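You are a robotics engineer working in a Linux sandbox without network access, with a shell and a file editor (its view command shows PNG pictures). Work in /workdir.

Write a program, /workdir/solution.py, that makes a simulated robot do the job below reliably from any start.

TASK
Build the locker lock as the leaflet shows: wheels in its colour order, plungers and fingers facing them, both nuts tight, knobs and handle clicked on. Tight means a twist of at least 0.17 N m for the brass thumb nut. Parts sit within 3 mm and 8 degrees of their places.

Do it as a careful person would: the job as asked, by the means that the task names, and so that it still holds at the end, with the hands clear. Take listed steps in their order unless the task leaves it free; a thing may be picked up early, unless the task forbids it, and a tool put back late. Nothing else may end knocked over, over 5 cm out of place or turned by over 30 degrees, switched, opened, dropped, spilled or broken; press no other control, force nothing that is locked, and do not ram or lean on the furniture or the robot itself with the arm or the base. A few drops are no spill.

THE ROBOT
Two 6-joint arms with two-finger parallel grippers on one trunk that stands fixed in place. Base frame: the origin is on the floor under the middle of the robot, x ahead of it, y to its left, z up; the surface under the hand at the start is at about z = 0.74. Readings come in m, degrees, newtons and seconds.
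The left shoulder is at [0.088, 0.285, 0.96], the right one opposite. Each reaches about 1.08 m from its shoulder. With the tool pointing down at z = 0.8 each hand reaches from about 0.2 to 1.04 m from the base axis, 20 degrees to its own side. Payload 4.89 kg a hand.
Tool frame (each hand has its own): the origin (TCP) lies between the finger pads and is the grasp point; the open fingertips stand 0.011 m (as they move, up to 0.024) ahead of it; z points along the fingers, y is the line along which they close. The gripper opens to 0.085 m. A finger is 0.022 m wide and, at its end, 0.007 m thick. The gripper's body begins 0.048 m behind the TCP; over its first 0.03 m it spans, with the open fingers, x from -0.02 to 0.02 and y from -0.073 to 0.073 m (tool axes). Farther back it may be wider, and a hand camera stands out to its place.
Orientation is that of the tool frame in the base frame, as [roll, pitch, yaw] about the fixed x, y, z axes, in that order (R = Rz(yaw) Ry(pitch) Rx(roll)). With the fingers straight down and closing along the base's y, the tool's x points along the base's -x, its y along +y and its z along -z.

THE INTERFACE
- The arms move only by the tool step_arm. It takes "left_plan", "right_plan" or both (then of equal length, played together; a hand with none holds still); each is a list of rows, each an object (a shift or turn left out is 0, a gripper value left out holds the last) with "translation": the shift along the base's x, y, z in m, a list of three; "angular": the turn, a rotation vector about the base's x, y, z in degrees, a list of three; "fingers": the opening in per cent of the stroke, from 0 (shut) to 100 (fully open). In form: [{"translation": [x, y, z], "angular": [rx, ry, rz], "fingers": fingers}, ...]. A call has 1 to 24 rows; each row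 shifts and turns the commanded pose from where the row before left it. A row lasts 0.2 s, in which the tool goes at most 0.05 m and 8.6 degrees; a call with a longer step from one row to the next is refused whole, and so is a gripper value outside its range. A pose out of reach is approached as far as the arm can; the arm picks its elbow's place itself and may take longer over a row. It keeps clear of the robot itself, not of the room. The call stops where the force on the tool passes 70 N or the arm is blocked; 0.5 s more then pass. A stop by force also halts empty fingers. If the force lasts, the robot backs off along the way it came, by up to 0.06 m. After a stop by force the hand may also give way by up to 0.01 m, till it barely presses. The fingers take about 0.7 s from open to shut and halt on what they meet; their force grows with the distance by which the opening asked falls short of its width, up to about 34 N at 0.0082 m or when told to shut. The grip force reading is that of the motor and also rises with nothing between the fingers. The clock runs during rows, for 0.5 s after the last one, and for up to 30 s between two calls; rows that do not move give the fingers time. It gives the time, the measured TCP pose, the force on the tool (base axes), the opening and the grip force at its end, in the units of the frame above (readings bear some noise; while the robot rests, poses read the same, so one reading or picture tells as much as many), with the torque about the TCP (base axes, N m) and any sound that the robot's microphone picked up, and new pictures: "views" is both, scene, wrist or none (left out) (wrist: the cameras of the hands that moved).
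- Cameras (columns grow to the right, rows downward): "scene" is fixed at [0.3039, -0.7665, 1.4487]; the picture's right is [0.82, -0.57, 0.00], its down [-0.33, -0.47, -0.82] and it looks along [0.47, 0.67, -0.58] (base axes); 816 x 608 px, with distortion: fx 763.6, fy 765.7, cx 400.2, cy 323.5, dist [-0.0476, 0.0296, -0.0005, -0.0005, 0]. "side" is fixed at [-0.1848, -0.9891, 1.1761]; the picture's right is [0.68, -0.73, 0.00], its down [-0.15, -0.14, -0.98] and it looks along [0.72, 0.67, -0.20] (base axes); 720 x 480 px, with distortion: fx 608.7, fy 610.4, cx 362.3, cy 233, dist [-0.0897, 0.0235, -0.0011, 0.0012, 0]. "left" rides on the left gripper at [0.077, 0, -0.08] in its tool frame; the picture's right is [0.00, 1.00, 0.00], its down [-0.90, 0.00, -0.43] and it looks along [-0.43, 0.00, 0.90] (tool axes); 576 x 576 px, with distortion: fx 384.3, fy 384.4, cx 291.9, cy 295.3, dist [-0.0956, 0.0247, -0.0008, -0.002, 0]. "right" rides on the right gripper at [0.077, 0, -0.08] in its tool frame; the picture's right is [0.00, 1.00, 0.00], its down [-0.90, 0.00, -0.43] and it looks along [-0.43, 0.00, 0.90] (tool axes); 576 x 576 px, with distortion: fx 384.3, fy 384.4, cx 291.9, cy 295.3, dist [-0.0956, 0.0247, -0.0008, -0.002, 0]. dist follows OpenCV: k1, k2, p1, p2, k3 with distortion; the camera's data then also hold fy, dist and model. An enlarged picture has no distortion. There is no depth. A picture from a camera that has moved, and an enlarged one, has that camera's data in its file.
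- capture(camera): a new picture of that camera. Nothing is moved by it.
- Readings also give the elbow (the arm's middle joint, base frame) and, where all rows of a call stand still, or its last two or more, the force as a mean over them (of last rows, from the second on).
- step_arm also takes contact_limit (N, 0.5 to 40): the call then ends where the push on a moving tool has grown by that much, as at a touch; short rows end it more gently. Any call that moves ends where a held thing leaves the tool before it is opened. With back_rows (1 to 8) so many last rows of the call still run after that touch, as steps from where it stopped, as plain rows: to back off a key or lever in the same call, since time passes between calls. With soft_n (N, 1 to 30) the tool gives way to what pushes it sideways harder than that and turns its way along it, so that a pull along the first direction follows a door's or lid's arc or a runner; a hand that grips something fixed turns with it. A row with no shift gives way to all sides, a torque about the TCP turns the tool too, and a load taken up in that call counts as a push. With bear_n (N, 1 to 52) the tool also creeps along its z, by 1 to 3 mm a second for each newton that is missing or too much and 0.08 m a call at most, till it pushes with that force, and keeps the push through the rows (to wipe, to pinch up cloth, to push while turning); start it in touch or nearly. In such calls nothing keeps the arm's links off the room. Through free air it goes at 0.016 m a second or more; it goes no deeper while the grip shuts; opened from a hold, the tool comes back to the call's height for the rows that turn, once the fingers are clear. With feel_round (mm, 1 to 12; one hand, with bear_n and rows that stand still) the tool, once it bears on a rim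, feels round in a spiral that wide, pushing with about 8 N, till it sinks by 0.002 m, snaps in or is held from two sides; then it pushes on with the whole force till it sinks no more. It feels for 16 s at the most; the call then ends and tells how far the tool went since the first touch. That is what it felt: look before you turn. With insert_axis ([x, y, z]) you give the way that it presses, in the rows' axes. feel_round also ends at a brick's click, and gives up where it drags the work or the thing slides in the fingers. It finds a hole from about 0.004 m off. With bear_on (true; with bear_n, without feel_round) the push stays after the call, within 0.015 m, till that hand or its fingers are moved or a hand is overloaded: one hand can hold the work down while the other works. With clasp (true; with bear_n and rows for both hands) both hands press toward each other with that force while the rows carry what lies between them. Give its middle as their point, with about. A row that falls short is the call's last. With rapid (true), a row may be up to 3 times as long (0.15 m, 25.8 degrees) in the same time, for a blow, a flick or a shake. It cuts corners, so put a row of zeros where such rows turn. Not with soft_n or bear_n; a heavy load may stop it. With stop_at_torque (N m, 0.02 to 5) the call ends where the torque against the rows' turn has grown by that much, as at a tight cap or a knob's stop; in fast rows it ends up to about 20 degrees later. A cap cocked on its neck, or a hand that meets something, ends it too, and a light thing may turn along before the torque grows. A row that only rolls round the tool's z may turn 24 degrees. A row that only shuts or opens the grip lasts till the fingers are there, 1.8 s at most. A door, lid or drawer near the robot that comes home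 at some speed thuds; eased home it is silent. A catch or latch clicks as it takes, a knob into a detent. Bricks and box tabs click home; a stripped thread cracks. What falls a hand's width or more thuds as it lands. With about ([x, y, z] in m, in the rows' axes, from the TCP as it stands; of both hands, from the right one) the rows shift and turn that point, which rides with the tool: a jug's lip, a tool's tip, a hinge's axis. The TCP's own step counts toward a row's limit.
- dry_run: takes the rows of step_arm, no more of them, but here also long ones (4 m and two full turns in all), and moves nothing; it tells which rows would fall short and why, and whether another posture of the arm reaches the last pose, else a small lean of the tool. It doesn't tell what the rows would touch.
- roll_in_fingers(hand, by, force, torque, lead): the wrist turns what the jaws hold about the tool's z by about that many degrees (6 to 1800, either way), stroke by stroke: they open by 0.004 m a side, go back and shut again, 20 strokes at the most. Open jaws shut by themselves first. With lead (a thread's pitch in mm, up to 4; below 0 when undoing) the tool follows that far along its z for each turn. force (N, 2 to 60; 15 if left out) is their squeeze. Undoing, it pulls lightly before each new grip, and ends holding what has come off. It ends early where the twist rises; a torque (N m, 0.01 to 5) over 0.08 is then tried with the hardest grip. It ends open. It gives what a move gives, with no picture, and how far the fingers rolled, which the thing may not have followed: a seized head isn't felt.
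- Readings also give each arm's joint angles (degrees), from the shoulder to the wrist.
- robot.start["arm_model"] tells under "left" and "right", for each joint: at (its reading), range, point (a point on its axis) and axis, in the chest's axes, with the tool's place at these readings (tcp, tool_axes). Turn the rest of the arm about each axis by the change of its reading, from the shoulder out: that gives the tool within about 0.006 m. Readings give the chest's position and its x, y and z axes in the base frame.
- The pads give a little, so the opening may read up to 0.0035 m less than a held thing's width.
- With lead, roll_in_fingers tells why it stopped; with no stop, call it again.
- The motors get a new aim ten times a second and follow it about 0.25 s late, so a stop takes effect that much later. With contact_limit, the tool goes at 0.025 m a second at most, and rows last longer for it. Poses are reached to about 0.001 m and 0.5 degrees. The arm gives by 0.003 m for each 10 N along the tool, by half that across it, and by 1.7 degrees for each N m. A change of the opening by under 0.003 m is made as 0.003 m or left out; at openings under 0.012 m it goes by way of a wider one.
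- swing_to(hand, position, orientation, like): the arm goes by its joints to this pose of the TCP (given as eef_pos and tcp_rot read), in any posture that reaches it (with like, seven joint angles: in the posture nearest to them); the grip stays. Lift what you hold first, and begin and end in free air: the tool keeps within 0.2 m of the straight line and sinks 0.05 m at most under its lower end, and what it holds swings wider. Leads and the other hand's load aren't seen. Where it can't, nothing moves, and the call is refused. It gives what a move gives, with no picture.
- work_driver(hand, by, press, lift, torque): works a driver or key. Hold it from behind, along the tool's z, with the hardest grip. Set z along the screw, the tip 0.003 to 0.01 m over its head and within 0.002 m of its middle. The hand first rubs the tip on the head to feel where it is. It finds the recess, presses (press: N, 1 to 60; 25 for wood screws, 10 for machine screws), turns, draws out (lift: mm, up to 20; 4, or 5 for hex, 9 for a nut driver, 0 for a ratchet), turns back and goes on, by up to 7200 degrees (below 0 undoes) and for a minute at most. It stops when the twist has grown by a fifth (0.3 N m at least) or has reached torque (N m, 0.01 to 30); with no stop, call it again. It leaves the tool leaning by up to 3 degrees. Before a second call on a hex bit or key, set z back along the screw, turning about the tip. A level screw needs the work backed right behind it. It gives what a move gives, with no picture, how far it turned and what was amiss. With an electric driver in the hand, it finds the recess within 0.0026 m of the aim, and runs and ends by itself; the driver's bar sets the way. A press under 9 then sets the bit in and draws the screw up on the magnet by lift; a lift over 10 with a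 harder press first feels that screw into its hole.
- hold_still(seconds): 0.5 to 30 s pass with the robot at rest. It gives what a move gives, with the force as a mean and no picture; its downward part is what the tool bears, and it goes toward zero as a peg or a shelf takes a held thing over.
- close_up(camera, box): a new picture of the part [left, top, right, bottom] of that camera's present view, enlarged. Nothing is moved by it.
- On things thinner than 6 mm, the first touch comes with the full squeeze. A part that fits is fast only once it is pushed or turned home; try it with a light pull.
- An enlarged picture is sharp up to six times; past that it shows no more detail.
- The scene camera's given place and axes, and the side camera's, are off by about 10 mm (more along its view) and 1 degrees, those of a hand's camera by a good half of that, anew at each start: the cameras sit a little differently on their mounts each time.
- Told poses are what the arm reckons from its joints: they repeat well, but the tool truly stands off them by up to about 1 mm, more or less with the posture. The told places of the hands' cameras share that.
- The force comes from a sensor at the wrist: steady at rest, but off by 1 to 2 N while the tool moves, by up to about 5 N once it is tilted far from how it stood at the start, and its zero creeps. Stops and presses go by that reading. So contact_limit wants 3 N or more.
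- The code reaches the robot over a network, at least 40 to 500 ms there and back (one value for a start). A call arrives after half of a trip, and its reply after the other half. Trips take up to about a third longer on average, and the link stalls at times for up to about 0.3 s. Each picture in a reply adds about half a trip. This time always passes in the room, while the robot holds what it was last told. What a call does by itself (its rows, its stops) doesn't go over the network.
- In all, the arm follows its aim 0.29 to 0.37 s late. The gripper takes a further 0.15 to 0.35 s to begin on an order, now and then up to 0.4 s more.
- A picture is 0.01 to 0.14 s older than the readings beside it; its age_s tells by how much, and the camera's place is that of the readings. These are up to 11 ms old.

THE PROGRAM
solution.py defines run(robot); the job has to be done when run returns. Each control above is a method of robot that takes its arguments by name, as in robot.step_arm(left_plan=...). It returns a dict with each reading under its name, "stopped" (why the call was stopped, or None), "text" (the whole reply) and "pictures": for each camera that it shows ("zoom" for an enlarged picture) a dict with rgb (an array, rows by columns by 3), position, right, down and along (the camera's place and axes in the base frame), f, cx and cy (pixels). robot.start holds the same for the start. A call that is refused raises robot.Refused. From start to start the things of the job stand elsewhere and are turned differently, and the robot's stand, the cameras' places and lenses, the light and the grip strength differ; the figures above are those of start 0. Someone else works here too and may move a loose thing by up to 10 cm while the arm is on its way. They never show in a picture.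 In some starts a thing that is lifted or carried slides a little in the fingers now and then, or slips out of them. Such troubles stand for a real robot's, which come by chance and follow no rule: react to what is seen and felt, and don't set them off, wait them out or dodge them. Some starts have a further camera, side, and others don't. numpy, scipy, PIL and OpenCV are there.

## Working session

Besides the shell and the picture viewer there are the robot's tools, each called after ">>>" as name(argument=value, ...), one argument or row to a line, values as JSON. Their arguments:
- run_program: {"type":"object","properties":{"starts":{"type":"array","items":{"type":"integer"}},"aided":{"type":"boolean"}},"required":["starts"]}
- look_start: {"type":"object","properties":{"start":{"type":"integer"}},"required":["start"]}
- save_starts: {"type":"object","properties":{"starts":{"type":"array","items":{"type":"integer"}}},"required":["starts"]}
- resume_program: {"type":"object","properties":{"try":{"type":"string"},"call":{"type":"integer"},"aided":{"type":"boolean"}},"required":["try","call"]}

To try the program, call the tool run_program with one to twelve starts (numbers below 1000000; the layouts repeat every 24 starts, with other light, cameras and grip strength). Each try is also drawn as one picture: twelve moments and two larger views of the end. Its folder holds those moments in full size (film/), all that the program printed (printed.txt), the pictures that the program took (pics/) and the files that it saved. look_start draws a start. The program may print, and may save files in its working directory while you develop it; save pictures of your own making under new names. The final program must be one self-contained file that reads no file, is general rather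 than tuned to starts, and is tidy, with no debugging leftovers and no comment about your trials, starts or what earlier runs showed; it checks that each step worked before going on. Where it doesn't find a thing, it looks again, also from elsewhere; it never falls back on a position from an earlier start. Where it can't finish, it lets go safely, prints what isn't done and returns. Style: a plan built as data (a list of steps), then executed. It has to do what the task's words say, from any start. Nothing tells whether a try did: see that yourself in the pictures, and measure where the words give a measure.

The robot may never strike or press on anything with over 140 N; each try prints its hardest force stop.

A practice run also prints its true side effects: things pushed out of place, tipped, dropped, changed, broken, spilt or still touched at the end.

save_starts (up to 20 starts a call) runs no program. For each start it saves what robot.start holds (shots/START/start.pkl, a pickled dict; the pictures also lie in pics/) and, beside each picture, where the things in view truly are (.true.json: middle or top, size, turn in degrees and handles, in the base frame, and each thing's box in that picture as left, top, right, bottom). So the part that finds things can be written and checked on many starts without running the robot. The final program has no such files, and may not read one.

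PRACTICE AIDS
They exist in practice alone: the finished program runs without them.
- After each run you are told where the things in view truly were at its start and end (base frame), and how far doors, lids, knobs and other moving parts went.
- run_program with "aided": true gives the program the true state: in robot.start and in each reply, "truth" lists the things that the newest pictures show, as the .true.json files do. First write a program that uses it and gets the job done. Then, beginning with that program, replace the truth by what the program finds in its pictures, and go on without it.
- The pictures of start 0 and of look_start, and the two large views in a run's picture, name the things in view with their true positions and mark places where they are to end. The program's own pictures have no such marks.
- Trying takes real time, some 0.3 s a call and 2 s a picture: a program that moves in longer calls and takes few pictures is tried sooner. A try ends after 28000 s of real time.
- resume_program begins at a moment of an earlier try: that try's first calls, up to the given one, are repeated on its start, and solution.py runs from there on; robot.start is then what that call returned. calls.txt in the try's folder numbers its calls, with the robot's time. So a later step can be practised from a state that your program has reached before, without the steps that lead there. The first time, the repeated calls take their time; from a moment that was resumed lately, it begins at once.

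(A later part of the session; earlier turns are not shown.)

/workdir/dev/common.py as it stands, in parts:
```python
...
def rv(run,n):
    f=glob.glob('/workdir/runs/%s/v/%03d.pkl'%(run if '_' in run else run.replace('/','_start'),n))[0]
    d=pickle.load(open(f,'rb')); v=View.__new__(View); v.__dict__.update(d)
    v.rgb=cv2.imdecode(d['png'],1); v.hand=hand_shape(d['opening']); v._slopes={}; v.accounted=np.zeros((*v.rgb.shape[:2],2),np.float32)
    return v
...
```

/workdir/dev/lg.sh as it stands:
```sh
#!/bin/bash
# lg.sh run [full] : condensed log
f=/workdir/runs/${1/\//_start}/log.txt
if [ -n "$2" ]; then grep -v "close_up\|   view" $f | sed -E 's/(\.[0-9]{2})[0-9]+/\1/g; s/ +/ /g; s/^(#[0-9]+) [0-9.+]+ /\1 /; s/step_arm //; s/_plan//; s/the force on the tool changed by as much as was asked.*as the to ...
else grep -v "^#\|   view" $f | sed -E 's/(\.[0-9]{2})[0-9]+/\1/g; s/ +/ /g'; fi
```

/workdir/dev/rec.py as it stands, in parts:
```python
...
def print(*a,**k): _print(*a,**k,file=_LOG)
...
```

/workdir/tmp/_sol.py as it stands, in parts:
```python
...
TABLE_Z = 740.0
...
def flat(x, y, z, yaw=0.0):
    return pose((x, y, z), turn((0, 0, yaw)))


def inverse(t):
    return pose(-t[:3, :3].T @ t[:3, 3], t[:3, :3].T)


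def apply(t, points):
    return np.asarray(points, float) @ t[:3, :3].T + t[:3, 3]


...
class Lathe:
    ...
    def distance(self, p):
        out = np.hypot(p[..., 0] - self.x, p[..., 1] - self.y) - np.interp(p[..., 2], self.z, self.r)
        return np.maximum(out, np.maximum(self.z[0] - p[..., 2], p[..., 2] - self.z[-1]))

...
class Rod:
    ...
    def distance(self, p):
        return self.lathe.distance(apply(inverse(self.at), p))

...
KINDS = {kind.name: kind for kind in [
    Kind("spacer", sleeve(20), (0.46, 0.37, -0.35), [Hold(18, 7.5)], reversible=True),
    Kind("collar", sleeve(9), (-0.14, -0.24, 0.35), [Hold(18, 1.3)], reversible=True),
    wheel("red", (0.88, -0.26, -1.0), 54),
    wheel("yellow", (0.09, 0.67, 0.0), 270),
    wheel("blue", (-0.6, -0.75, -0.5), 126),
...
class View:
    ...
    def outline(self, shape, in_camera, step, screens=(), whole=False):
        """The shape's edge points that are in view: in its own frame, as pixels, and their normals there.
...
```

```bash
cd /workdir; sed -n 68,80p runs/025_start85/log.txt | cut -c1-150; cat src/c_vision.py; cat dev/st.py dev/mshow.py
```

```text
#37 144+3.0 step_arm {'left_plan': 10} t=68.3 [673.3, 99.3, 1017.5] [179.9, 0.1, 180.0] F[0.4, -0.1, 0.1] M[0.05, 0.07, 0.0] w85.1/0.0 
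#38 147+3.1 close_up {'camera': 'left', 'box': [0, 0, 576, 576]} t=None 
   view 19 by scan
#39 150+2.0 close_up {'camera': 'left', 'box': [89, 97, 215, 223]} t=None 
   view 20 by scan
  patch [631.52 -18.81] 1271 ('cam', array([608.16, -16.99]), -95)
#40 153+2.5 close_up {'camera': 'left', 'box': [303, 194, 399, 290]} t=None 
   view 21 by scan
  patch [707.04 155.23] 1308 ('blue wheel', array([709.54, 156.24]), 58)
#41 155+2.1 close_up {'camera': 'left', 'box': [120, 397, 216, 493]} t=None 
   view 22 by scan
  patch [977.53 -54.44] 1887 ('cover', array([1060.37,  -51.08]), 84)
#42 158+2.8 close_up {'camera': 'left', 'box': [29, 230, 125, 326]} t=None 


# ---------------------------------------------------------------- fitting shapes to pictures

EDGE = 0.12  # the contrast, in log brightness, from which an edge counts as clear
FINE = (1.0, 0.6, 0.35, 0.2, 0.2)  # how far to look for edges, round by round
COARSE = (3.0, 2.0, 2.0, 1.4, 1.0, *FINE)


def camera_pose(picture):
    axes = np.column_stack([picture["right"], picture["down"], picture["along"]])
    return pose(1000 * np.asarray(picture["position"]), Rotation.from_matrix(axes).as_matrix())


class View:
    """An enlarged picture of a hand camera.

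    `tool` and `camera` are the poses that it was taken from, `doubt` is how far the latter may be off.
    """

    def __init__(self, picture, tool, camera, doubt, opening):
        self.rgb = np.ascontiguousarray(picture["rgb"][..., :3], np.uint8)
        self.k = np.array([[picture["f"], 0, picture["cx"]], [0, picture["f"], picture["cy"]], [0, 0, 1.0]])
        self.tool, self.camera, self.doubt = tool, camera, doubt
        self.hand = hand_shape(opening)
        self.accounted = np.zeros((*self.rgb.shape[:2], 2), np.float32)
        self._slopes = {}

    def pixels(self, in_camera):
        q = in_camera @ self.k.T
        return q[..., :2] / np.maximum(q[..., 2:], 1.0)

    def project(self, points):
        return self.pixels(apply(inverse(self.camera), points))

    def trace(self, points, directions):
        """The pixels of points on edges that run in these directions, and the edges' normals in the picture."""
        uv = self.project(points)
        along = self.project(points + 0.05 * directions) - uv
        return uv, along[..., ::-1] * (1, -1) / (np.linalg.norm(along, axis=-1, keepdims=True) + 1e-9)

    def on_level(self, uv, z):
        """Where the rays of these pixels meet the level z."""
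        uv = np.asarray(uv, float)
        rays = np.concatenate([uv, np.ones_like(uv[..., :1])], -1) @ (self.camera[:3, :3] @ np.linalg.inv(self.k)).T
        return self.camera[:3, 3] + rays * (z - self.camera[2, 3]) / np.minimum(rays[..., 2:], -1e-3)

    def scale(self, point):
        """Pixels to the millimetre at a point."""
        return self.k[0, 0] / max(apply(inverse(self.camera), point)[2], 20.0)

    def shows(self, uv, border=3):
        size = np.array(self.rgb.shape[1::-1])
        return ((uv > border) & (uv < size - 1 - border)).all(-1)

    def shadow(self, things, margin):
        """A mask of the pixels that the (shape, pose) pairs cover."""
        mask = np.zeros(self.rgb.shape[:2], np.uint8)
        for shape, at in things:
            for s in shape.solids:
                hull = apply(inverse(self.camera) @ at, s.hull(margin))
                if hull[:, 2].max() > 5:
                    hull[:, 2] = np.maximum(hull[:, 2], 10)
                    cv2.fillConvexPoly(mask, cv2.convexHull(self.pixels(hull).astype(np.int32)), 1)
        return mask

    def open_at(self, uv):
        """Which pixels are in the picture and clear of the hand."""
        return self.shows(uv, 6) & (sample(self.shadow([(self.hand, self.tool)], self.doubt), uv) == 0)

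    def screened(self, points, screens, margin=0.8):
        """Which points any of the (shape, pose) pairs keeps from view."""
        hidden = np.zeros(len(points), bool)
        for shape, at in screens:
            back = inverse(at)
            hidden |= shape.hides(apply(back, points), apply(back, self.camera[:3, 3]), margin)
        return hidden

    def colours(self, points):
        return sample(self.rgb, self.project(points)).astype(float)

    def slopes(self, blur):
        """Contrast across columns and across rows, for each colour, at this blur in pixels."""
        if blur not in self._slopes:
            soft = cv2.GaussianBlur(np.log(self.rgb.astype(np.float32) + 25), (0, 0), blur)
            gain = 2.5 * np.hypot(blur, 0.8) / 8
            self._slopes[blur] = (gain * cv2.Sobel(soft, -1, 1, 0), gain * cv2.Sobel(soft, -1, 0, 1))
        return self._slopes[blur]

    def contrast(self, uv, normals, blur):
        gx, gy = self.slopes(blur)
        return np.linalg.norm(sample(gx, uv) * normals[..., :1] + sample(gy, uv) * normals[..., 1:], axis=-1)

    def outline(self, shape, in_camera, step, screens=(), whole=False):
        """The shape's edge points that are in view: in its own frame, as pixels, and their normals there.

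        With whole, those outside the picture or behind the hand are kept.
        """
        eye = inverse(in_camera)[:3, 3]
        edges = shape.edges(eye, step)
        if not whole:
            edges = edges[self.shows(self.pixels(apply(in_camera, edges[:, :3])))]
            screens = screens if shape is PADS else [*screens, (self.hand, self.tool)]
        edges = edges[~shape.hides(edges[:, :3], eye)]
        at = self.camera @ in_camera
        edges = edges[~self.screened(apply(at, edges[:, :3]), screens)]
        return edges[:, :3], *self.trace(apply(at, edges[:, :3]), edges[:, 3:] @ at[:3, :3].T)

    def account_for(self, things, radius):
        """Notes, for the pixels within a radius of the edges of these (shape, pose) pairs, which way those edges run."""
        sums = np.zeros(self.rgb.shape, np.float32)
        for n, (shape, at) in enumerate(things):
            _, uv, normals = self.outline(shape, inverse(self.camera) @ at, 0.5, things[:n] + things[n + 1:])
            sums[tuple(np.rint(uv).astype(int).T[::-1])] = np.column_stack([doubled(normals), np.ones(len(uv))])
        sums = cv2.filter2D(sums, -1, disc(int(np.ceil(radius))))
        self.accounted = sums[..., :2] / np.maximum(sums[..., 2:], 1)

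    def clarity(self, uv, normals, scale):
        """From 0 to 1, how plainly the picture has an edge at each outline point."""
        spots = uv[:, None] + np.linspace(-1, 1, 5)[:, None] * max(1.0, 0.25 * scale) * normals[:, None]
        across = self.contrast(spots, normals[:, None], 1.0)
        along = self.contrast(spots, normals[:, None, ::-1] * (1, -1), 1.0)
        return np.clip(((across - 1.5 * along).max(1) - 0.04) / EDGE, 0, 1)

    def support(self, shape, at, screens=()):
        """The share of the shape's outline, from 0 to 1, under which the picture has an edge."""
        _, uv, normals = self.outline(shape, inverse(self.camera) @ at, 1.0, screens)
        return float(self.clarity(uv, normals, self.scale(apply(at, shape.middle))).mean()) if len(uv) >= 12 else 0.0

    def evidence(self, shape, at, screens):
        """Like support, but what is hidden or accounted for counts as little better than chance."""
        points, uv, normals = self.outline(shape, inverse(self.camera) @ at, 1.0, whole=True)
        clear = self.clarity(uv, normals, 2 * self.scale(apply(at, shape.middle)))
        clear[(sample(self.accounted, uv) * doubled(normals)).sum(1) > 0.7] *= 0.4
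        return float(np.where(self.open_at(uv) & ~self.screened(apply(at, points), screens), clear, 0.3).mean())


def doubled(directions):
    """Each direction at twice its angle, so that opposite ones agree."""
    return heading(2 * bearing(directions))[..., :2]


def disc(radius):
    return cv2.getStructuringElement(cv2.MORPH_ELLIPSE, (2 * radius + 1,) * 2)


def sample(image, uv):
    spots = np.asarray(uv, np.float32).reshape(-1, 2)
    rows = np.pad(spots, ((0, -len(spots) % 256 + 256), (0, 0))).reshape(-1, 256, 2)
    out = cv2.remap(image, rows, None, cv2.INTER_LINEAR, borderMode=cv2.BORDER_REPLICATE)
    return out.reshape(-1, *image.shape[2:])[:len(spots)].reshape(*np.shape(uv)[:-1], *image.shape[2:])


def nearest_edges(view, uv, normals, reach):
    """For each outline point: how far along its normal the likeliest edge lies, and how clear that is."""
    blur = 1.0 if reach < 5 else 2.0
    steps = np.linspace(-2 * reach, 2 * reach, 2 * int(3 * reach / blur) + 3)
    c = view.contrast(uv[:, None] + steps[:, None] * normals[:, None], normals[:, None], blur)
    before, here, after = c[:, :-2], c[:, 1:-1], c[:, 2:]
    merit = (here >= before) * (here > after) * here ** 2 / (here ** 2 + EDGE ** 2)
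    best = np.arange(len(c)), (merit * np.exp(-0.5 * (steps[1:-1] / reach) ** 2)).argmax(1)
    between = 0.5 * (after - before)[best] / np.maximum((2 * here - before - after)[best], 1e-6)
    return steps[best[1] + 1] + np.clip(between, -1, 1) * (steps[1] - steps[0]), merit[best]


def fit(sights, placed, spread, reaches):
    """Finds the unknowns x that lay outlines on their edges.

    sights: (view, shape, step, screens) each. placed(x): each shape's pose in its view's camera.
    spread: how far each unknown may be from zero. reaches: how far to look for edges, round by round.
    """
    spread = np.asarray(spread, float)
    x, free = np.zeros(len(spread)), np.flatnonzero(spread)
    for reach in reaches:
        poses = placed(x)
        trials = [placed(x + 0.01 * np.eye(len(x))[i]) for i in free]
        parts = []
        for n, (view, shape, step, screens) in enumerate(sights):
            points, uv, normals = view.outline(shape, poses[n], step, screens)
            if len(points) >= 8:
                pixels = max(1.2, reach * view.k[0, 0] / np.median(apply(poses[n], points)[:, 2]))
                off, clear = nearest_edges(view, uv, normals, pixels)
                moves = [((view.pixels(apply(t[n], points)) - uv) * normals).sum(1) / 0.01 for t in trials]
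                parts.append(np.column_stack([clear, np.column_stack([off, *moves]) / pixels]))
        if not parts:
            break
        table = np.vstack(parts)
        clear, off, moves = table[:, 0], table[:, 1], table[:, 2:]
        change = np.zeros(len(free))
        for width in (1.5, 0.8, 0.5, 0.5):
            weighted = moves.T * clear / (1 + ((off - moves @ change) / width) ** 2)
            change = np.linalg.solve(weighted @ moves + np.diag(spread[free] ** -2),
                                     weighted @ off - x[free] * spread[free] ** -2)
        x[free] += change
    return x


def refine(views, shape, at, spread, reaches=FINE, screens=(), step=1.0, axes=np.eye(3)):
    """The pose near `at` that fits the views best; spread gives the freedom along and about each of the axes."""
    def moved(x):
        return nudged(at, (x.reshape(2, 3) @ axes).ravel())

    backs = [inverse(view.camera) for view in views]
    return moved(fit([(view, shape, step, screens) for view in views], lambda x: backs @ moved(x), spread, reaches))


def top_view(view, image, middle, half, cell, z):
    """The image laid on the level z round a point: columns along the base's x, rows along its y."""
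    ticks = (np.arange(2 * half + 1) - half) * cell
    points = np.dstack([*np.meshgrid(middle[0] + ticks, middle[1] + ticks), np.full((len(ticks),) * 2, z)])
    uv = view.project(points)
    return sample(image, uv), uv


def matches(view, shape, poses, span, cell):
    """For each of the poses, a map of how well it matches when it is slid over the level by up to span."""
    middle = apply(poses[0], shape.middle)
    soft = cv2.GaussianBlur(np.log(view.rgb.astype(np.float32) + 25), (0, 0), max(0.6, 0.7 * cell * view.scale(middle)))
    outlines = []
    for at in poses:
        _, uv, normals = view.outline(shape, inverse(view.camera) @ at, 1.5 * cell, whole=True)
        spots = view.on_level(uv, middle[2])
        along = view.on_level(uv + normals[:, ::-1] * (1, -1), middle[2]) - spots
        outlines.append((np.rint((spots - middle)[:, :2] / cell).astype(int), doubled(along)))
    size = min(max(np.abs(spots).max(initial=1) for spots, _ in outlines), int(3 * shape.radius / cell))
    level, uv = top_view(view, soft, middle, size + int(np.ceil(span / cell)), cell, middle[2])
    gx, gy = 0.3 * cv2.Sobel(level, -1, 1, 0), 0.3 * cv2.Sobel(level, -1, 0, 1)
    xx, yy, xy = (gx * gx).sum(2), (gy * gy).sum(2), (gx * gy).sum(2)
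    counts = view.open_at(uv) * (1 - 0.7 * np.linalg.norm(sample(view.accounted, uv), axis=-1))
    grain = (np.dstack([yy - xx, -2 * xy]) * (counts / (xx + yy + EDGE ** 2))[..., None]).astype(np.float32)
    for spots, directions in outlines:
        template = np.zeros((2 * size + 1, 2 * size + 1, 2), np.float32)
        columns, rows = (np.clip(spots, -size, size) + size).T
        np.add.at(template, (rows, columns), directions)
        yield cv2.matchTemplate(grain, template, cv2.TM_CCORR) / max(len(spots), 10)


def peak(match, cell):
    """The height of a map's peak, and its shift from the map's middle."""
    _, height, _, spot = cv2.minMaxLoc(match)
    return height, np.r_[(np.array(spot) - len(match) // 2) * cell, 0]


def search(view, shape, poses, span, cell):
    """Slides each of the poses over the level to where it matches best, and ranks them as (match, pose)."""
    peaks = [peak(match, cell) for match in matches(view, shape, poses, span, cell)]
    return sorted([(match, shifted(at, shift)) for at, (match, shift) in zip(poses, peaks)], key=lambda item: -item[0])
import sys; sys.path.insert(0,'/workdir/dev')
from common import *
def state(run,n):
    d=pickle.load(open('/workdir/runs/%s/s%s.pkl'%(run.replace('/','_start'),n),'rb')); arms=[]
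    for name,a in zip(('left','right'),d['arms']):
        arm=Arm.__new__(Arm); arm.name,arm.side=name,1 if name=='left' else -1; arm.__dict__.update(a); arms.append(arm)
    b=Bench(); b.base,b.table=d['base'],d['table']; b.fixtures={getattr(S,k):v for k,v in d['fix'].items()}
    b.parts=[Part(KINDS[n],at,f) for n,at,f in d['parts']]
    return b,arms
# mshow.py cols scale run:n,n run:n-n ...
import sys,pickle,cv2,numpy as np
from PIL import Image
cols=int(sys.argv[1]); sc=float(sys.argv[2]); ims=[]
for a in sys.argv[3:]:
    run,ws=a.split(':')
    for w in ws.split(','):
        r=w.split('-')
        for n in range(int(r[0]),int(r[-1])+1):
            d=pickle.load(open('/workdir/runs/%s/v/%03d.pkl'%(run.replace('/','_start'),n),'rb')); im=cv2.imdecode(d['png'],1)
            im=cv2.resize(np.clip(im*1.25,0,255).astype(np.uint8),(int(576*sc),)*2,interpolation=cv2.INTER_AREA)
            cv2.putText(im,'%s %d %s'%(run,n,d['by']),(3,14),0,0.45,(0,255,0),1); ims.append(im)
h=ims[0].shape[0]; M=np.zeros((h*((len(ims)+cols-1)//cols),h*min(cols,len(ims)),3),np.uint8)
for k,i in enumerate(ims): M[k//cols*h:(k//cols+1)*h,k%cols*h:(k%cols+1)*h]=i
Image.fromarray(M).save('/workdir/tmp/m1.png')
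```

```bash
cd /workdir/dev; python3 mshow.py 2 0.9 025/85:19,22; cat common.py | head -40
```

```text
import sys,json,glob,os,pickle
import numpy as np, cv2
from PIL import Image
np.set_printoptions(precision=2,suppress=True,linewidth=200)
def load_src(pat='*'):
    g={'__name__':'sol'}
    import types
    m=types.ModuleType('sol'); sys.modules['sol']=m
    src=''.join(open(f).read() for f in sorted(glob.glob('/workdir/src/[a-z]_%s.py'%pat)))
    open('/workdir/tmp/_sol.py','w').write(src)
    exec(compile(src,'/workdir/tmp/_sol.py','exec'),m.__dict__)
    return m
S=load_src()
globals().update({k:v for k,v in S.__dict__.items() if not k.startswith('__')})
def pic(f):
    j=json.load(open(f[:-4]+'.json')); j['rgb']=np.array(Image.open(f).convert('RGB')); return j
def draw(view,items,img=None,step=1.0,screens=(),gain=1.3,col=(0,255,0)):
    img=np.clip(view.rgb*gain,0,255).astype(np.uint8) if img is None else img
    for shape,at in items:
        _,uv,n=view.outline(shape,inverse(view.camera)@at,step,screens)
        for u,v in np.round(uv).astype(int): img[v,u]=col
    return img
def grid(ims,out,cols,scale=1):
    h=max(i.shape[0] for i in ims);w=max(i.shape[1] for i in ims)
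    M=np.zeros((h*((len(ims)+cols-1)//cols),w*cols,3),np.uint8)
    for k,i in enumerate(ims): M[k//cols*h:k//cols*h+i.shape[0],k%cols*w:k%cols*w+i.shape[1]]=i if i.ndim==3 else i[...,None]
    if scale!=1: M=cv2.resize(M,None,fx=scale,fy=scale,interpolation=cv2.INTER_AREA)
    Image.fromarray(M).save(out)
def tri(obs):
    A=np.zeros((3,3));b=np.zeros(3)
    for v,uv in obs:
        o=v.camera[:3,3]; d=v.camera[:3,:3]@np.linalg.inv(v.k)@[uv[0],uv[1],1]; d/=np.linalg.norm(d)
        M=np.eye(3)-np.outer(d,d);A+=M;b+=M@o
    return np.linalg.solve(A,b)
def rv(run,n):
    f=glob.glob('/workdir/runs/%s/v/%03d.pkl'%(run if '_' in run else run.replace('/','_start'),n))[0]
    d=pickle.load(open(f,'rb')); v=View.__new__(View); v.__dict__.update(d)
    v.rgb=cv2.imdecode(d['png'],1); v.hand=hand_shape(d['opening']); v._slopes={}; v.accounted=np.zeros((*v.rgb.shape[:2],2),np.float32)
    return v
def truth(s):
```

View /workdir/tmp/m1.png

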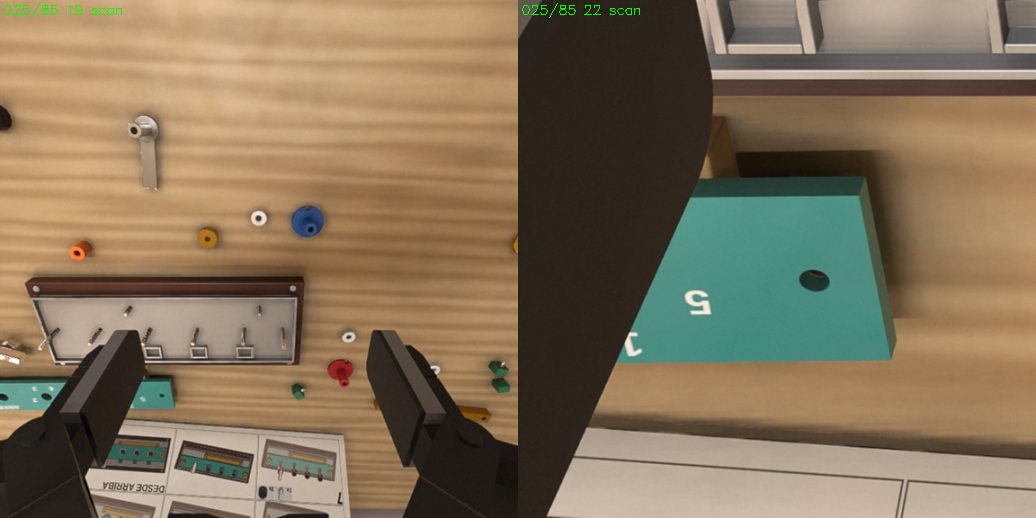

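```bash
cd /workdir/dev; export OMP_NUM_THREADS=1; cat > vis.py <<'E'
from common import *
import re
rows=[]
for f in sorted(glob.glob('/workdir/runs/0[12]*/log.txt')):
    run=f.split('/')[-2]; n=None
    if int(run[:3])<17: continue
    for l in open(f):
        m=re.match(r'   view (\d+) by scan',l)
        if m: n=int(m.group(1))
        m=re.match(r"  patch \[(.*?)\] (\d+) \('(.*?)', array\(\[(.*?)\]\), (-?\d+)\)",l)
        if m:
            kind=KINDS[m.group(3)]; xy=[float(x) for x in m.group(4).split(',')]; spot=[float(x) for x in m.group(1).split()]
            at=flat(*xy,TABLE_Z+14*(kind.name=='cover'),int(m.group(5)))
            try: v=rv(run,n)
            except Exception: continue
            ic=inverse(v.camera)@at
            share=len(v.outline(kind.shape,ic,1.0)[0])/len(v.outline(kind.shape,ic,1.0,whole=True)[0])
            rows.append((share,run,n,kind.name,m.group(2),round(float(kind.shape.distance(apply(inverse(at),np.r_[spot,TABLE_Z+10]))))))
rows.sort()
print(len(rows))
for r in rows[:50]: print(round(r[0],2),*r[1:])
print(sorted(r[-1] for r in rows)[-10:])
E
timeout 500 python3 vis.py
```

```text
1190
0.18 025_start85 22 cover 1887 54
0.18 017_start13 21 cover 2143 54
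0.39 025_start84 24 fence 1335 -4
0.48 021_start57 23 handle 159 -5
0.49 017_start19 20 fence 1776 -4
0.49 020_start108 26 fence 1584 -4
0.52 025_start84 30 fence 1397 -4
0.54 025_start86 20 fence 1823 -4
0.55 025_start94 36 cover 8785 4
0.6 024_start80 36 cover 9720 4
0.62 017_start22 36 cover 9384 4
0.63 021_start56 35 cover 10241 4
0.64 024_start74 35 cover 11126 4
0.64 020_start115 18 fence 2339 -4
0.65 024_start72 35 cover 11640 4
0.65 024_start83 41 cover 11283 4
0.65 024_start81 20 handle 127 -5
0.66 021_start52 33 cover 11905 4
0.66 024_start76 37 cover 12035 4
0.66 025_start91 29 fence 2802 -4
0.66 021_start48 41 cover 11994 4
0.66 024_start81 16 fence 2166 -4
0.67 017_start21 35 cover 11098 4
0.67 021_start50 35 cover 11954 4
0.68 021_start53 41 cover 10071 4
0.68 021_start54 34 cover 12530 4
0.68 021_start59 34 cover 12183 4
0.69 020_start117 38 cover 11759 4
0.69 024_start75 33 cover 12772 4
0.69 025_start89 40 cover 12309 4
0.69 021_start51 35 cover 12750 4
0.7 024_start78 38 cover 12624 4
0.71 017_start14 33 cover 12619 4
0.71 020_start110 33 cover 12773 4
0.74 017_start20 36 cover 13323 4
0.74 025_start93 34 cover 12916 4
0.74 017_start19 38 cover 12993 4
0.74 024_start77 34 cover 13357 4
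0.74 017_start17 37 cover 13349 4
0.75 025_start90 16 fence 2346 -4
0.75 021_start55 16 cam 1089 6
0.76 017_start12 32 fence 3336 -4
0.77 021_start53 24 cam 584 6
0.77 017_start22 38 cam 652 6
0.78 025_start89 30 fence 3227 -4
0.78 025_start86 36 cover 13468 4
0.78 017_start23 43 cover 13568 4
0.8 020_start113 37 cover 15123 4
0.8 025_start92 34 cover 14376 4
0.8 021_start56 18 cam 1281 6
[6, 6, 6, 6, 8, 8, 8, 9, 54, 54]
```

```bash
cd /workdir; dev/lg.sh 025/88 f | grep -v "try \|ring\|patch" | sed -n '/DROP false alarm knob/,$p' | head -64 | cut -c1-200
```

```text
DROP false alarm knob
#435 {right: 5} t=1115.1 [849.5 41.3 920.7] [-179.9 -12.2 90.6] F[0.2 0.8 -0.8] M[-0.07 0.03 0.0] w31.2/0.1 
SETBACK false alarm
#436 {right: 17} t=1119.3 [850.6 -19.7 966.2] [-179.5 0.1 179.8] F[0.4 0.0 -0.9] M[-0.01 0.06 -0.01] w84.7/0.1 
 base [0.77 0.51] 0.93
#439 {right: 18} t=1126.6 [369.4 -310.0 999.9] [-179.8 0.1 179.8] F[0.9 0.0 -1.4] M[-0.02 0.14 -0.01] w84.7/0.1 
#440 {left: 17} t=1130.8 [856.0 97.9 968.2] [180.0 -0.1 179.9] F[-1.0 1.0 -0.3] M[-0.17 -0.13 0.0] w85.1/0.0 
 base [-0.18 0.63] 0.92
 review knob [-0.07 0.16 -0.15 0. 0. 1. ] [1. 1.] [0.84 0.82]
MOVE knob left click 0.0 35.0 
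#443 {left: 8} t=1135.7 [850.3 67.7 883.0] [-179.8 0.0 162.2] F[-0.5 1.2 0.6] M[-0.18 -0.06 0.0] w35.5/0.2 
 confirm knob 0.79 [ 0.29 -0.44 0. 0. 0. -0. ] True
#445 {left: 16 contact_limit: 6} t=1139.7 [850.5 67.7 817.8] [-179.8 0.0 162.2] F[-0.6 0.9 0.1] M[-0.15 -0.08 -0.01] w35.5/0.1 
#446 {left: 1} t=1141.2 [851.4 66.9 818.4] [-179.8 0.0 162.2] F[-0.6 0.8 0.7] M[-0.16 -0.08 0.01] w25.3/28.5 
 taken 25.3 0.65 [ 0.35 0.15 0. 0. 0. -1. ] True
#448 {left: 2 contact_limit: 10} t=1142.4 [850.9 67.0 818.4] [-179.7 0.1 163.2] F[0.8 -1.0 0.3] M[-0.24 -0.17 0.0] w25.3/28.8 
#449 {left: 2 contact_limit: 7} t=1143.6 [850.9 67.1 818.4] [-179.7 0.1 163.2] F[0.8 -1.2 0.3] M[-0.22 -0.16 -0.01] w25.3/28.7 
 lowered [ 0.27 -0.07 0.4 -0.04 -0.07 0.05] [ 0.8 -1.2 0.3] 0
#450 {left: 13 contact_limit: 24} t=1146.1 [851.6 66.9 815.7] [-179.7 0.2 163.2] F[0.8 -0.9 1.2] M[-0.29 -0.2 0.0] w25.3/28.8 stopped in row 10 (left hand): touch
 pressed -2.29 [ 0.8 -0.9 1.2]
#451 {left: 9 contact_limit: 4} t=1148.5 [851.7 66.8 821.2] [-179.6 0.3 163.2] F[0.2 0.8 -0.6] M[-0.27 -0.1 0.0] w25.3/28.8 stopped in row 9 (left hand): touch
#452 {left: 1} t=1149.4 [851.7 66.8 821.3] [-179.6 0.3 163.2] F[0.0 1.2 -0.6] M[-0.26 -0.09 0.0] w25.3/29.0 
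#453 {left: 1} t=1150.7 [851.5 66.5 821.9] [-179.6 0.3 163.2] F[-0.4 1.3 -0.1] M[-0.22 -0.06 -0.01] w31.2/0.1 
#454 {left: 6} t=1152.6 [850.8 66.9 886.7] [-179.6 0.3 163.2] F[-0.8 1.1 0.4] M[-0.18 -0.11 -0.02] w31.2/0.0 
DROP false alarm knob
#455 {left: 6} t=1154.5 [851.4 67.4 926.9] [-179.6 0.3 163.2] F[-0.7 1.2 -0.5] M[-0.2 -0.08 -0.02] w31.2/0.2 
SETBACK false alarm
#456 {left: 8} t=1157.0 [855.2 97.8 968.8] [-179.8 0.1 179.9] F[-1.1 0.9 -0.1] M[-0.15 -0.16 -0.01] w85.1/0.1 
 base [-0.01 0.27] 0.93
#459 {left: 17} t=1163.8 [370.7 308.9 1000.0] [179.9 -0.1 179.9] F[-0.5 1.3 0.0] M[-0.2 -0.06 -0.01] w85.1/0.1 
#460 {right: 18} t=1168.3 [849.7 -19.5 966.2] [-179.9 0.1 179.9] F[0.8 -0.5 -0.5] M[0.05 0.13 0.0] w84.7/0.0 
 base [0.02 0.09] 0.94
 review knob [ 0.41 -0.05 -0.09 0. 0. 0. ] [0. 0.] [0.81 0.82]
MOVE knob left None 0.0 34 rough
#463 {right: 18} t=1193.0 [369.1 -309.2 999.6] [-179.8 0.1 179.9] F[1.2 -0.4 -1.5] M[0.04 0.17 -0.01] w84.7/0.0 
#464 {left: 17} t=1197.1 [850.4 67.7 880.7] [179.7 -0.1 -150.0] F[-0.8 1.4 0.2] M[-0.23 -0.11 -0.01] w33.6/0.2 
 confirm knob 0.76 [ 0.59 -0.29 0. 0. 0. -0. ] True
#466 {left: 16 contact_limit: 6} t=1201.2 [851.5 67.4 816.2] [179.8 0.0 -150.0] F[-0.6 1.3 0.7] M[-0.2 -0.08 -0.01] w33.6/0.1 
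#467 {left: 1} t=1202.5 [851.4 67.5 816.4] [-179.8 0.1 -150.0] F[-0.9 0.7 0.4] M[-0.12 -0.12 -0.01] w25.6/28.4 
#468 {left: 3 contact_limit: 15} t=1204.0 [851.3 67.4 822.2] [-179.8 0.1 -150.0] F[-0.7 1.2 -2.3] M[-0.18 -0.06 -0.01] w25.6/28.6 stopped in row 3 (left hand): touch
#469 {left: 20 contact_limit: 6} t=1205.3 [851.2 67.3 816.1] [-179.8 0.1 -150.0] F[-1.4 1.4 1.0] M[-0.23 -0.14 0.0] w25.6/29.1 stopped in row 4 (left hand): touch
#470 {left: 1} t=1206.2 [851.2 67.4 816.2] [-179.8 0.1 -150.0] F[-1.2 1.5 0.6] M[-0.24 -0.17 -0.01] w25.6/28.5 
#471 {left: 1} t=1207.5 [851.1 67.4 816.2] [-179.8 0.1 -150.0] F[-1.3 1.4 0.2] M[-0.24 -0.17 0.01] w35.5/0.0 
#472 {left: 5} t=1209.1 [850.8 67.8 856.3] [-179.8 0.1 -150.0] F[-0.7 1.1 -0.5] M[-0.18 -0.09 -0.02] w35.9/0.2 
SETBACK the knob did not come up
#473 {left: 9} t=1211.9 [855.2 98.2 969.0] [179.9 0.2 -179.9] F[-0.7 1.1 -0.4] M[-0.17 -0.1 -0.01] w85.1/0.0 
 base [-0.02 -0.19] 0.92
#476 {left: 17} t=1218.5 [370.5 309.2 1000.0] [179.8 0.0 -179.9] F[-0.8 0.7 0.2] M[-0.12 -0.1 0.0] w85.1/0.1 
#477 {right: 18} t=1223.0 [850.1 -19.5 965.9] [-179.9 0.1 179.9] F[0.5 0.1 -0.5] M[0.0 0.07 -0.01] w84.7/0.1 
 base [ 0.06 -0.04] 0.94
 review knob [ 0.64 0.19 -0.05 0. 0. 0. ] [0. 0.] [0.82 0.82]
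MOVE knob left None 0.0 34 rough
#480 {right: 18} t=1246.6 [368.9 -309.3 999.6] [-179.8 0.1 179.9] F[0.6 0.2 -0.9] M[-0.05 0.09 -0.02] w84.7/0.1 
#481 {left: 17} t=1250.8 [850.6 66.7 881.0] [179.9 -0.2 105.1] F[-0.7 1.6 0.3] M[-0.25 -0.1 -0.01] w34.4/0.1 
 confirm knob 0.75 [ 0.07 -0.87 0. 0. 0. -0. ] True
#483 {left: 17 contact_limit: 6} t=1255.0 [850.8 66.7 816.4] [179.9 -0.2 105.1] F[-0.8 1.3 0.6] M[-0.22 -0.11 -0.01] w34.4/0.1 
#484 {left: 1} t=1256.3 [850.8 66.7 816.6] [179.9 -0.2 105.1] F[-0.7 1.2 1.0] M[-0.2 -0.09 0.0] w26.0/28.4 
#485 {left: 3 contact_limit: 15} t=1257.8 [850.9 66.8 822.7] [179.9 -0.1 105.1] F[-1.0 1.2 -2.1] M[-0.16 -0.1 -0.01] w26.0/29.0 stopped in row 3 (left hand): touch
#486 {left: 20 contact_limit: 6} t=1259.3 [850.4 66.8 816.6] [179.9 -0.1 105.1] F[-0.5 0.7 1.6] M[-0.16 -0.08 0.0] w26.0/28.3 stopped in row 5 (left hand): touch
#487 {left: 1} t=1260.2 [850.4 66.8 816.6] [179.9 -0.1 105.1] F[-0.6 0.7 1.4] M[-0.17 -0.09 0.0] w26.0/28.4 
#488 {left: 1} t=1261.2 [850.4 66.8 816.6] [179.9 -0.1 105.1] F[-0.7 1.0 0.7] M[-0.16 -0.09 0.0] w35.9/0.1 
#489 {left: 5} t=1262.9 [850.4 66.8 856.9] [179.9 -0.1 105.1] F[-0.7 1.3 0.1] M[-0.2 -0.1 -0.02] w35.9/0.0 
SETBACK the knob did not come up
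#490 {left: 15} t=1266.7 [854.9 98.8 968.0] [179.9 0.4 -179.7] F[-0.4 1.0 -0.2] M[-0.18 -0.05 -0.01] w85.1/0.0 
```

```bash
cd /workdir; dev/lg.sh 025/94 f | grep -v "try \|patch" | sed -n '/DROP false alarm nut/,$p' | head -44 | cut -c1-200; cat src/e_arm.py
```

```text
DROP false alarm nut
#455 {right: 6} t=1319.6 [848.4 -168.0 920.5] [-179.8 0.6 -176.5] F[-0.5 -0.1 0.1] M[0.02 -0.09 0.0] w34.8/0.1 
SETBACK false alarm
#456 {right: 8} t=1322.2 [859.5 -65.9 961.5] [180.0 0.2 -179.9] F[-0.7 -0.2 0.6] M[0.04 -0.12 0.01] w85.1/0.1 
 base [ 0.28 -0.52] 0.92
#459 {right: 17} t=1329.5 [370.1 -310.5 999.4] [-179.9 0.1 -180.0] F[-0.4 0.0 0.8] M[0.03 -0.06 0.01] w85.1/0.1 
#460 {left: 18} t=1334.1 [860.8 53.9 960.4] [-179.8 -0.1 -179.7] F[0.1 0.8 -0.4] M[-0.13 0.02 -0.03] w85.1/0.0 
 base [-0.01 -0.01] 0.94
 review nut [ 0.79 -0.56 -1.04 0. 0. 0. ] [] [0.97 0.0]
#463 {left: 18} t=1341.8 [369.5 310.2 998.9] [-179.8 -0.1 -179.7] F[0.7 0.6 0.1] M[-0.09 0.08 -0.01] w85.1/0.1 
#464 {right: 16} t=1346.0 [825.1 -172.6 1002.6] [-180.0 7.9 -162.2] F[-1.5 -0.4 1.0] M[0.05 -0.22 0.02] w85.1/0.1 
#466 {right: 14} t=1350.2 [841.5 -133.5 994.8] [172.3 1.8 127.6] F[-0.6 -0.3 1.1] M[0.05 -0.1 0.01] w85.1/0.0 
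#468 {right: 24} t=1356.3 [854.3 -149.8 907.2] [-172.1 -1.0 -71.6] F[-0.6 0.0 0.9] M[0.0 -0.09 0.01] w85.1/0.0 
#469 {right: 2} t=1357.6 [854.3 -149.9 907.2] [-172.1 -1.0 -71.7] F[-0.5 -0.1 1.1] M[0.01 -0.07 0.02] w85.1/0.1 
#471 {right: 17} t=1362.3 [863.8 -145.8 919.0] [-179.8 8.0 -161.5] F[-0.7 0.2 0.5] M[-0.02 -0.12 0.01] w85.1/0.1 
#473 {right: 17} t=1367.0 [866.3 -155.7 907.9] [172.1 -0.7 108.6] F[-0.8 0.2 1.2] M[-0.04 -0.11 0.02] w85.1/0.1 
 ring 0.22 180
 ring 0.0 0
 examine nut [ 850.52 -156.01 776. ] 58 0.81 [ 850.6 -169. 794.46] 180.0 0.0
MOVE nut right None 130.0 32 rough
#475 {right: 12} t=1397.7 [873.7 -227.4 855.9] [-179.9 -49.7 117.6] F[-0.2 0.0 0.6] M[-0.03 -0.02 0.0] w31.5/0.0 
 ring 0.0 0
 ring -0.32 180
 confirm nut 0.77 [ 0.06 0.7 -11.6 175.69 39.13 0. ] False
SETBACK the nut is not as it was last seen
MOVE nut right None 42.0 32 rough
#477 {right: 9} t=1423.7 [848.5 -222.8 863.5] [179.9 -42.1 87.5] F[-0.3 -0.2 0.7] M[-0.05 -0.03 -0.02] w31.5/0.0 
 ring -0.33 180
 ring 0.0 0
 confirm nut 0.94 [ 0.53 -0.35 0. 0. 0. 0. ] False
#479 {right: 17 contact_limit: 6} t=1428.3 [849.9 -179.3 815.3] [179.9 -42.1 87.5] F[-0.5 -0.8 1.1] M[-0.03 -0.06 0.0] w31.5/0.0 
#480 {right: 1} t=1429.8 [849.6 -179.4 815.4] [-179.9 -42.1 87.4] F[-3.6 -1.0 1.8] M[-0.04 -0.11 0.04] w23.6/41.7 
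#481 {right: 3 contact_limit: 15} t=1431.2 [849.7 -179.3 816.8] [-179.7 -42.0 87.0] F[-1.2 -0.9 0.4] M[-0.07 0.05 -0.2] w23.6/42.1 stopped in row 3 (right hand): touch
#482 {right: 18 contact_limit: 6} t=1432.5 [849.7 -179.4 816.7] [-179.8 -42.3 87.2] F[-1.7 -0.2 1.5] M[0.02 -0.15 -0.05] w23.6/41.4 stopped in row 3 (right hand): touch
#483 {right: 1} t=1433.5 [849.6 -179.4 816.7] [-179.9 -42.2 87.2] F[-1.1 -0.7 0.6] M[0.01 -0.1 -0.07] w23.6/41.7 
#484 {right: 1} t=1435.0 [849.7 -179.4 816.7] [-179.9 -42.2 87.7] F[-0.1 -0.7 0.4] M[0.02 -0.01 0.03] w33.6/0.0 
#485 {right: 5} t=1436.9 [848.7 -206.4 846.5] [-179.9 -42.2 87.7] F[0.0 -0.6 0.4] M[0.01 0.0 0.01] w33.6/0.1 
SETBACK the nut did not come up
#486 {right: 18} t=1441.5 [860.4 -66.0 960.7] [-179.9 0.3 -179.7] F[-0.4 -0.1 0.8] M[0.03 -0.07 0.01] w85.1/0.0 
 base [-0.2 -0.08] 0.93
#489 {right: 17} t=1449.1 [369.9 -308.9 998.6] [-179.9 0.3 -179.7] F[-0.6 0.3 0.7] M[-0.03 -0.1 0.01] w85.1/0.1 
#490 {left: 18} t=1453.7 [860.6 54.0 959.8] [-179.8 -0.1 -179.7] F[0.1 0.6 0.3] M[-0.13 0.03 0.0] w85.1/0.1 
 base [-0.01 -0.07] 0.94
 review nut [ 0.75 -0.33 -0.89 0. 0. 0. ] [] [0.97 0.0]


# ---------------------------------------------------------------- the arms

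FULL_STRETCH = 817.0  # upper arm and forearm in line
WRIST_ASIDE = 134.0  # from the arm's plane to the wrist
WRIST_LINK = 100.0
TOOL_LENGTH = 242.0  # from the wrist to the TCP
ARM_RADIUS = 48.0
DOWN = np.diag([-1.0, 1.0, -1.0])


def tool_axes(yaw, lean=0.0, towards=0.0):
    """Fingers down and the camera looking along yaw, then leaned so that the fingers point towards a bearing."""
    return turn(lean * heading(towards - 90)) @ turn((0, 0, yaw)) @ DOWN


@dataclass
class Posture:
    slack: np.ndarray  # what is left of the arm's stretch
    roll: np.ndarray  # the last joint, counter-clockwise seen from behind the tool
    room: np.ndarray  # the gap to the wall


class Arm:
    """One arm with its hand and camera."""

    def __init__(self, robot, name):
        self.robot, self.name = robot, name
        self.side = 1 if name == "left" else -1
        self.reply = robot.start
        self.offset = np.zeros(3)  # what the arm's own reckoning is short of
        self.shoulder = 1000 * (np.array(robot.start["arm_model"][name]["point"][0]) + robot.start["chest position"])
        self.lens = robot.start["pictures"][name]
        self.told_mount = inverse(self.tool) @ camera_pose(self.lens)
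        self.mount, self.doubt = self.told_mount, 12.0
        self.wall = flat(0, 1e4, 0)  # its y points into the wall
        self.rest = pose((370, 310 * self.side, 1000), DOWN)
        self.lag = np.zeros(6)  # from the tool to the pose last commanded

    def reading(self, what):
        return np.array(self.reply[f"{self.name}_{what}"], float)

    @property
    def tool(self):
        axes = Rotation.from_euler("xyz", self.reading("tcp_rot"), degrees=True).as_matrix()
        return pose(1000 * self.reading("eef_pos") + self.offset, axes)

    @property
    def aim(self):
        return nudged(self.tool, self.lag)

    @property
    def opening(self):
        return 1000 * float(self.reading("grip_width"))

    @property
    def force(self):
        return self.reading("ft_force")

    def posture(self, tool):
        """How the arm stands for a tool pose, or for an array of them."""
        x, z = tool[..., :3, 0], tool[..., :3, 2]
        wrist = tool[..., :3, 3] - TOOL_LENGTH * z - self.shoulder
        aside = np.degrees(np.arcsin(np.minimum(1.0, WRIST_ASIDE / np.linalg.norm(wrist[..., :2], axis=-1))))
        across = heading(bearing(wrist) + self.side * aside + 90)
        link = np.cross(z, across)
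        link /= np.linalg.norm(link, axis=-1, keepdims=True) + 1e-9
        forearm_end = wrist - WRIST_LINK * link + self.side * WRIST_ASIDE * across
        roll = np.degrees(np.arctan2((np.cross(link, x) * z).sum(-1), -(link * x).sum(-1)))
        depth = inverse(self.wall)[1]
        joints = (np.stack([wrist, forearm_end]) + self.shoulder) @ depth[:3] + depth[3]
        hand = (depth @ tool)[..., :3] @ HAND_CORNERS.T + (depth @ tool)[..., 3:]
        return Posture(FULL_STRETCH - np.linalg.norm(forearm_end, axis=-1), roll,
                       -np.maximum(joints.max(0) + ARM_RADIUS, hand.max(-1)))

    def reaches(self, tool, slack=3.0):
        posture = self.posture(tool)
        return (posture.slack > slack) & (np.abs(posture.roll) < 168) & (posture.room > 15) & (self.side * tool[..., 1, 3] > -250)

    def drawn_in(self, tool):
        """The nearest pose with these axes that is in reach and off the wall."""
        for _ in range(4):
            posture = self.posture(tool)
            if posture.slack > 2 and posture.room > 13:
                break
            inward = heading(bearing(self.shoulder - tool[:3, 3]))
            tool = shifted(tool, max(0.0, 2.5 - posture.slack) * inward - max(0.0, 14 - posture.room) * self.wall[:3, 1])
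        return tool

    def eye_at(self, position, axes):
        """The tool pose that brings the camera to a position, as nearly as the arm can."""
        return self.drawn_in(pose(position - axes @ self.mount[:3, 3], axes))

    def way(self, start, end, pace):
        """Poses from start to end, one for each row, turning the way that the last joint allows."""
        spin = yaw_of(end[:3, :3] @ start[:3, :3].T)
        spin += 360 * np.round((self.posture(end).roll - self.posture(start).roll - spin) / 360)
        rest = turn_of(turn((0, 0, -spin)) @ end[:3, :3] @ start[:3, :3].T)
        shift = end[:3, 3] - start[:3, 3]
        count = int(np.ceil(max(np.linalg.norm(shift) / pace, np.linalg.norm(rest + spin * UP) / 8.0, 1e-6)))
        return [self.drawn_in(pose(start[:3, 3] + t * shift, turn(t * spin * UP) @ turn(t * rest) @ start[:3, :3]))
                for t in np.arange(1, count) / count] + [end]

    def play(self, rows, **options):
        """Runs the rows; tells whether they ran to their end."""
        for batch in (rows[first:first + 24] for first in range(0, len(rows), 24)):
            aim = self.aim
            for row in batch:
                aim = nudged(aim, np.r_[1000 * np.array(row.get("translation", (0, 0, 0))), row.get("angular", (0, 0, 0))])
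            self.reply = self.robot.step_arm(**{f"{self.name}_plan": batch}, **options)
            lag = difference(aim, self.tool)
            followed = not self.reply["stopped"] and "bear_n" not in options and np.linalg.norm(lag) < 4
            self.lag = lag * followed * (1.0 if np.linalg.norm(self.force) > 2 else 0.75)
            if self.reply["stopped"] or np.linalg.norm(lag[:3]) > 12:
                return False
        return True

    def move(self, *goals, pace=46.0, opening=None, idle=1, **options):
        rows, here = [], self.aim
        for goal in goals:
            for there in self.way(here, goal, pace):
                shift, spin = there[:3, 3] - here[:3, 3], turn_of(there[:3, :3] @ here[:3, :3].T)
                count = int(max(np.linalg.norm(shift) / 49.5, np.linalg.norm(spin) / 8.5)) + 1
                rows += [{"translation": (shift / count / 1000).tolist(), "angular": (spin / count).tolist()}] * count
                here = there
        if opening is not None:
            rows[len(rows) // 2] = dict(rows[len(rows) // 2], fingers=100 * min(opening / STROKE, 1.0))
        return self.play(rows + [{}] * idle, **options)

    def roll(self, by, **options):
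        """Turns the tool about its own z, clockwise seen from behind."""
        count = int(abs(by) / 23) + 1
        return self.play([{"angular": (self.tool[:3, 2] * by / count).tolist()}] * count + [{}], **options)

    def screw(self, by, torque, lead):
        """Turns what is between the fingers, stroke by stroke; tells whether the twist rose to the torque."""
        self.reply = self.robot.roll_in_fingers(hand=self.name, by=by, torque=torque, lead=lead)
        self.lag = np.zeros(6)
        return "rose to the torque" in (self.reply["stopped"] or "")

    def fingers(self, opening):
        return self.play([{"fingers": 100 * float(np.clip(opening / STROKE, 0, 1))}])

    def look(self, points=None):
        """A picture that just holds the points, or the camera's whole view."""
        size = len(self.lens["rgb"])
        box = [0, 0, size, size]
        if points is not None:
            seen = apply(inverse(self.tool @ self.mount), points)
            rays = np.clip(seen[:, :2] / np.maximum(seen[:, 2:], 10), -1, 1)
            rays *= 1 + self.lens["dist"][0] * (rays ** 2).sum(1, keepdims=True)
            uv = np.clip(self.lens["f"] * rays + (self.lens["cx"], self.lens["cy"]), 0, size)
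            half = int(np.clip(np.ptp(uv, axis=0).max() / 2, size / 12, size / 2))
            u, v = np.clip((uv.min(0) + uv.max(0)) / 2, half, size - half).astype(int).tolist()
            box = [u - half, v - half, u + half, v + half]
        picture = self.robot.close_up(camera=self.name, box=box)["pictures"]["zoom"]
        tool = shifted(camera_pose(picture) @ inverse(self.told_mount), self.offset)
        return View(picture, tool, tool @ self.mount, self.doubt, self.opening)
```

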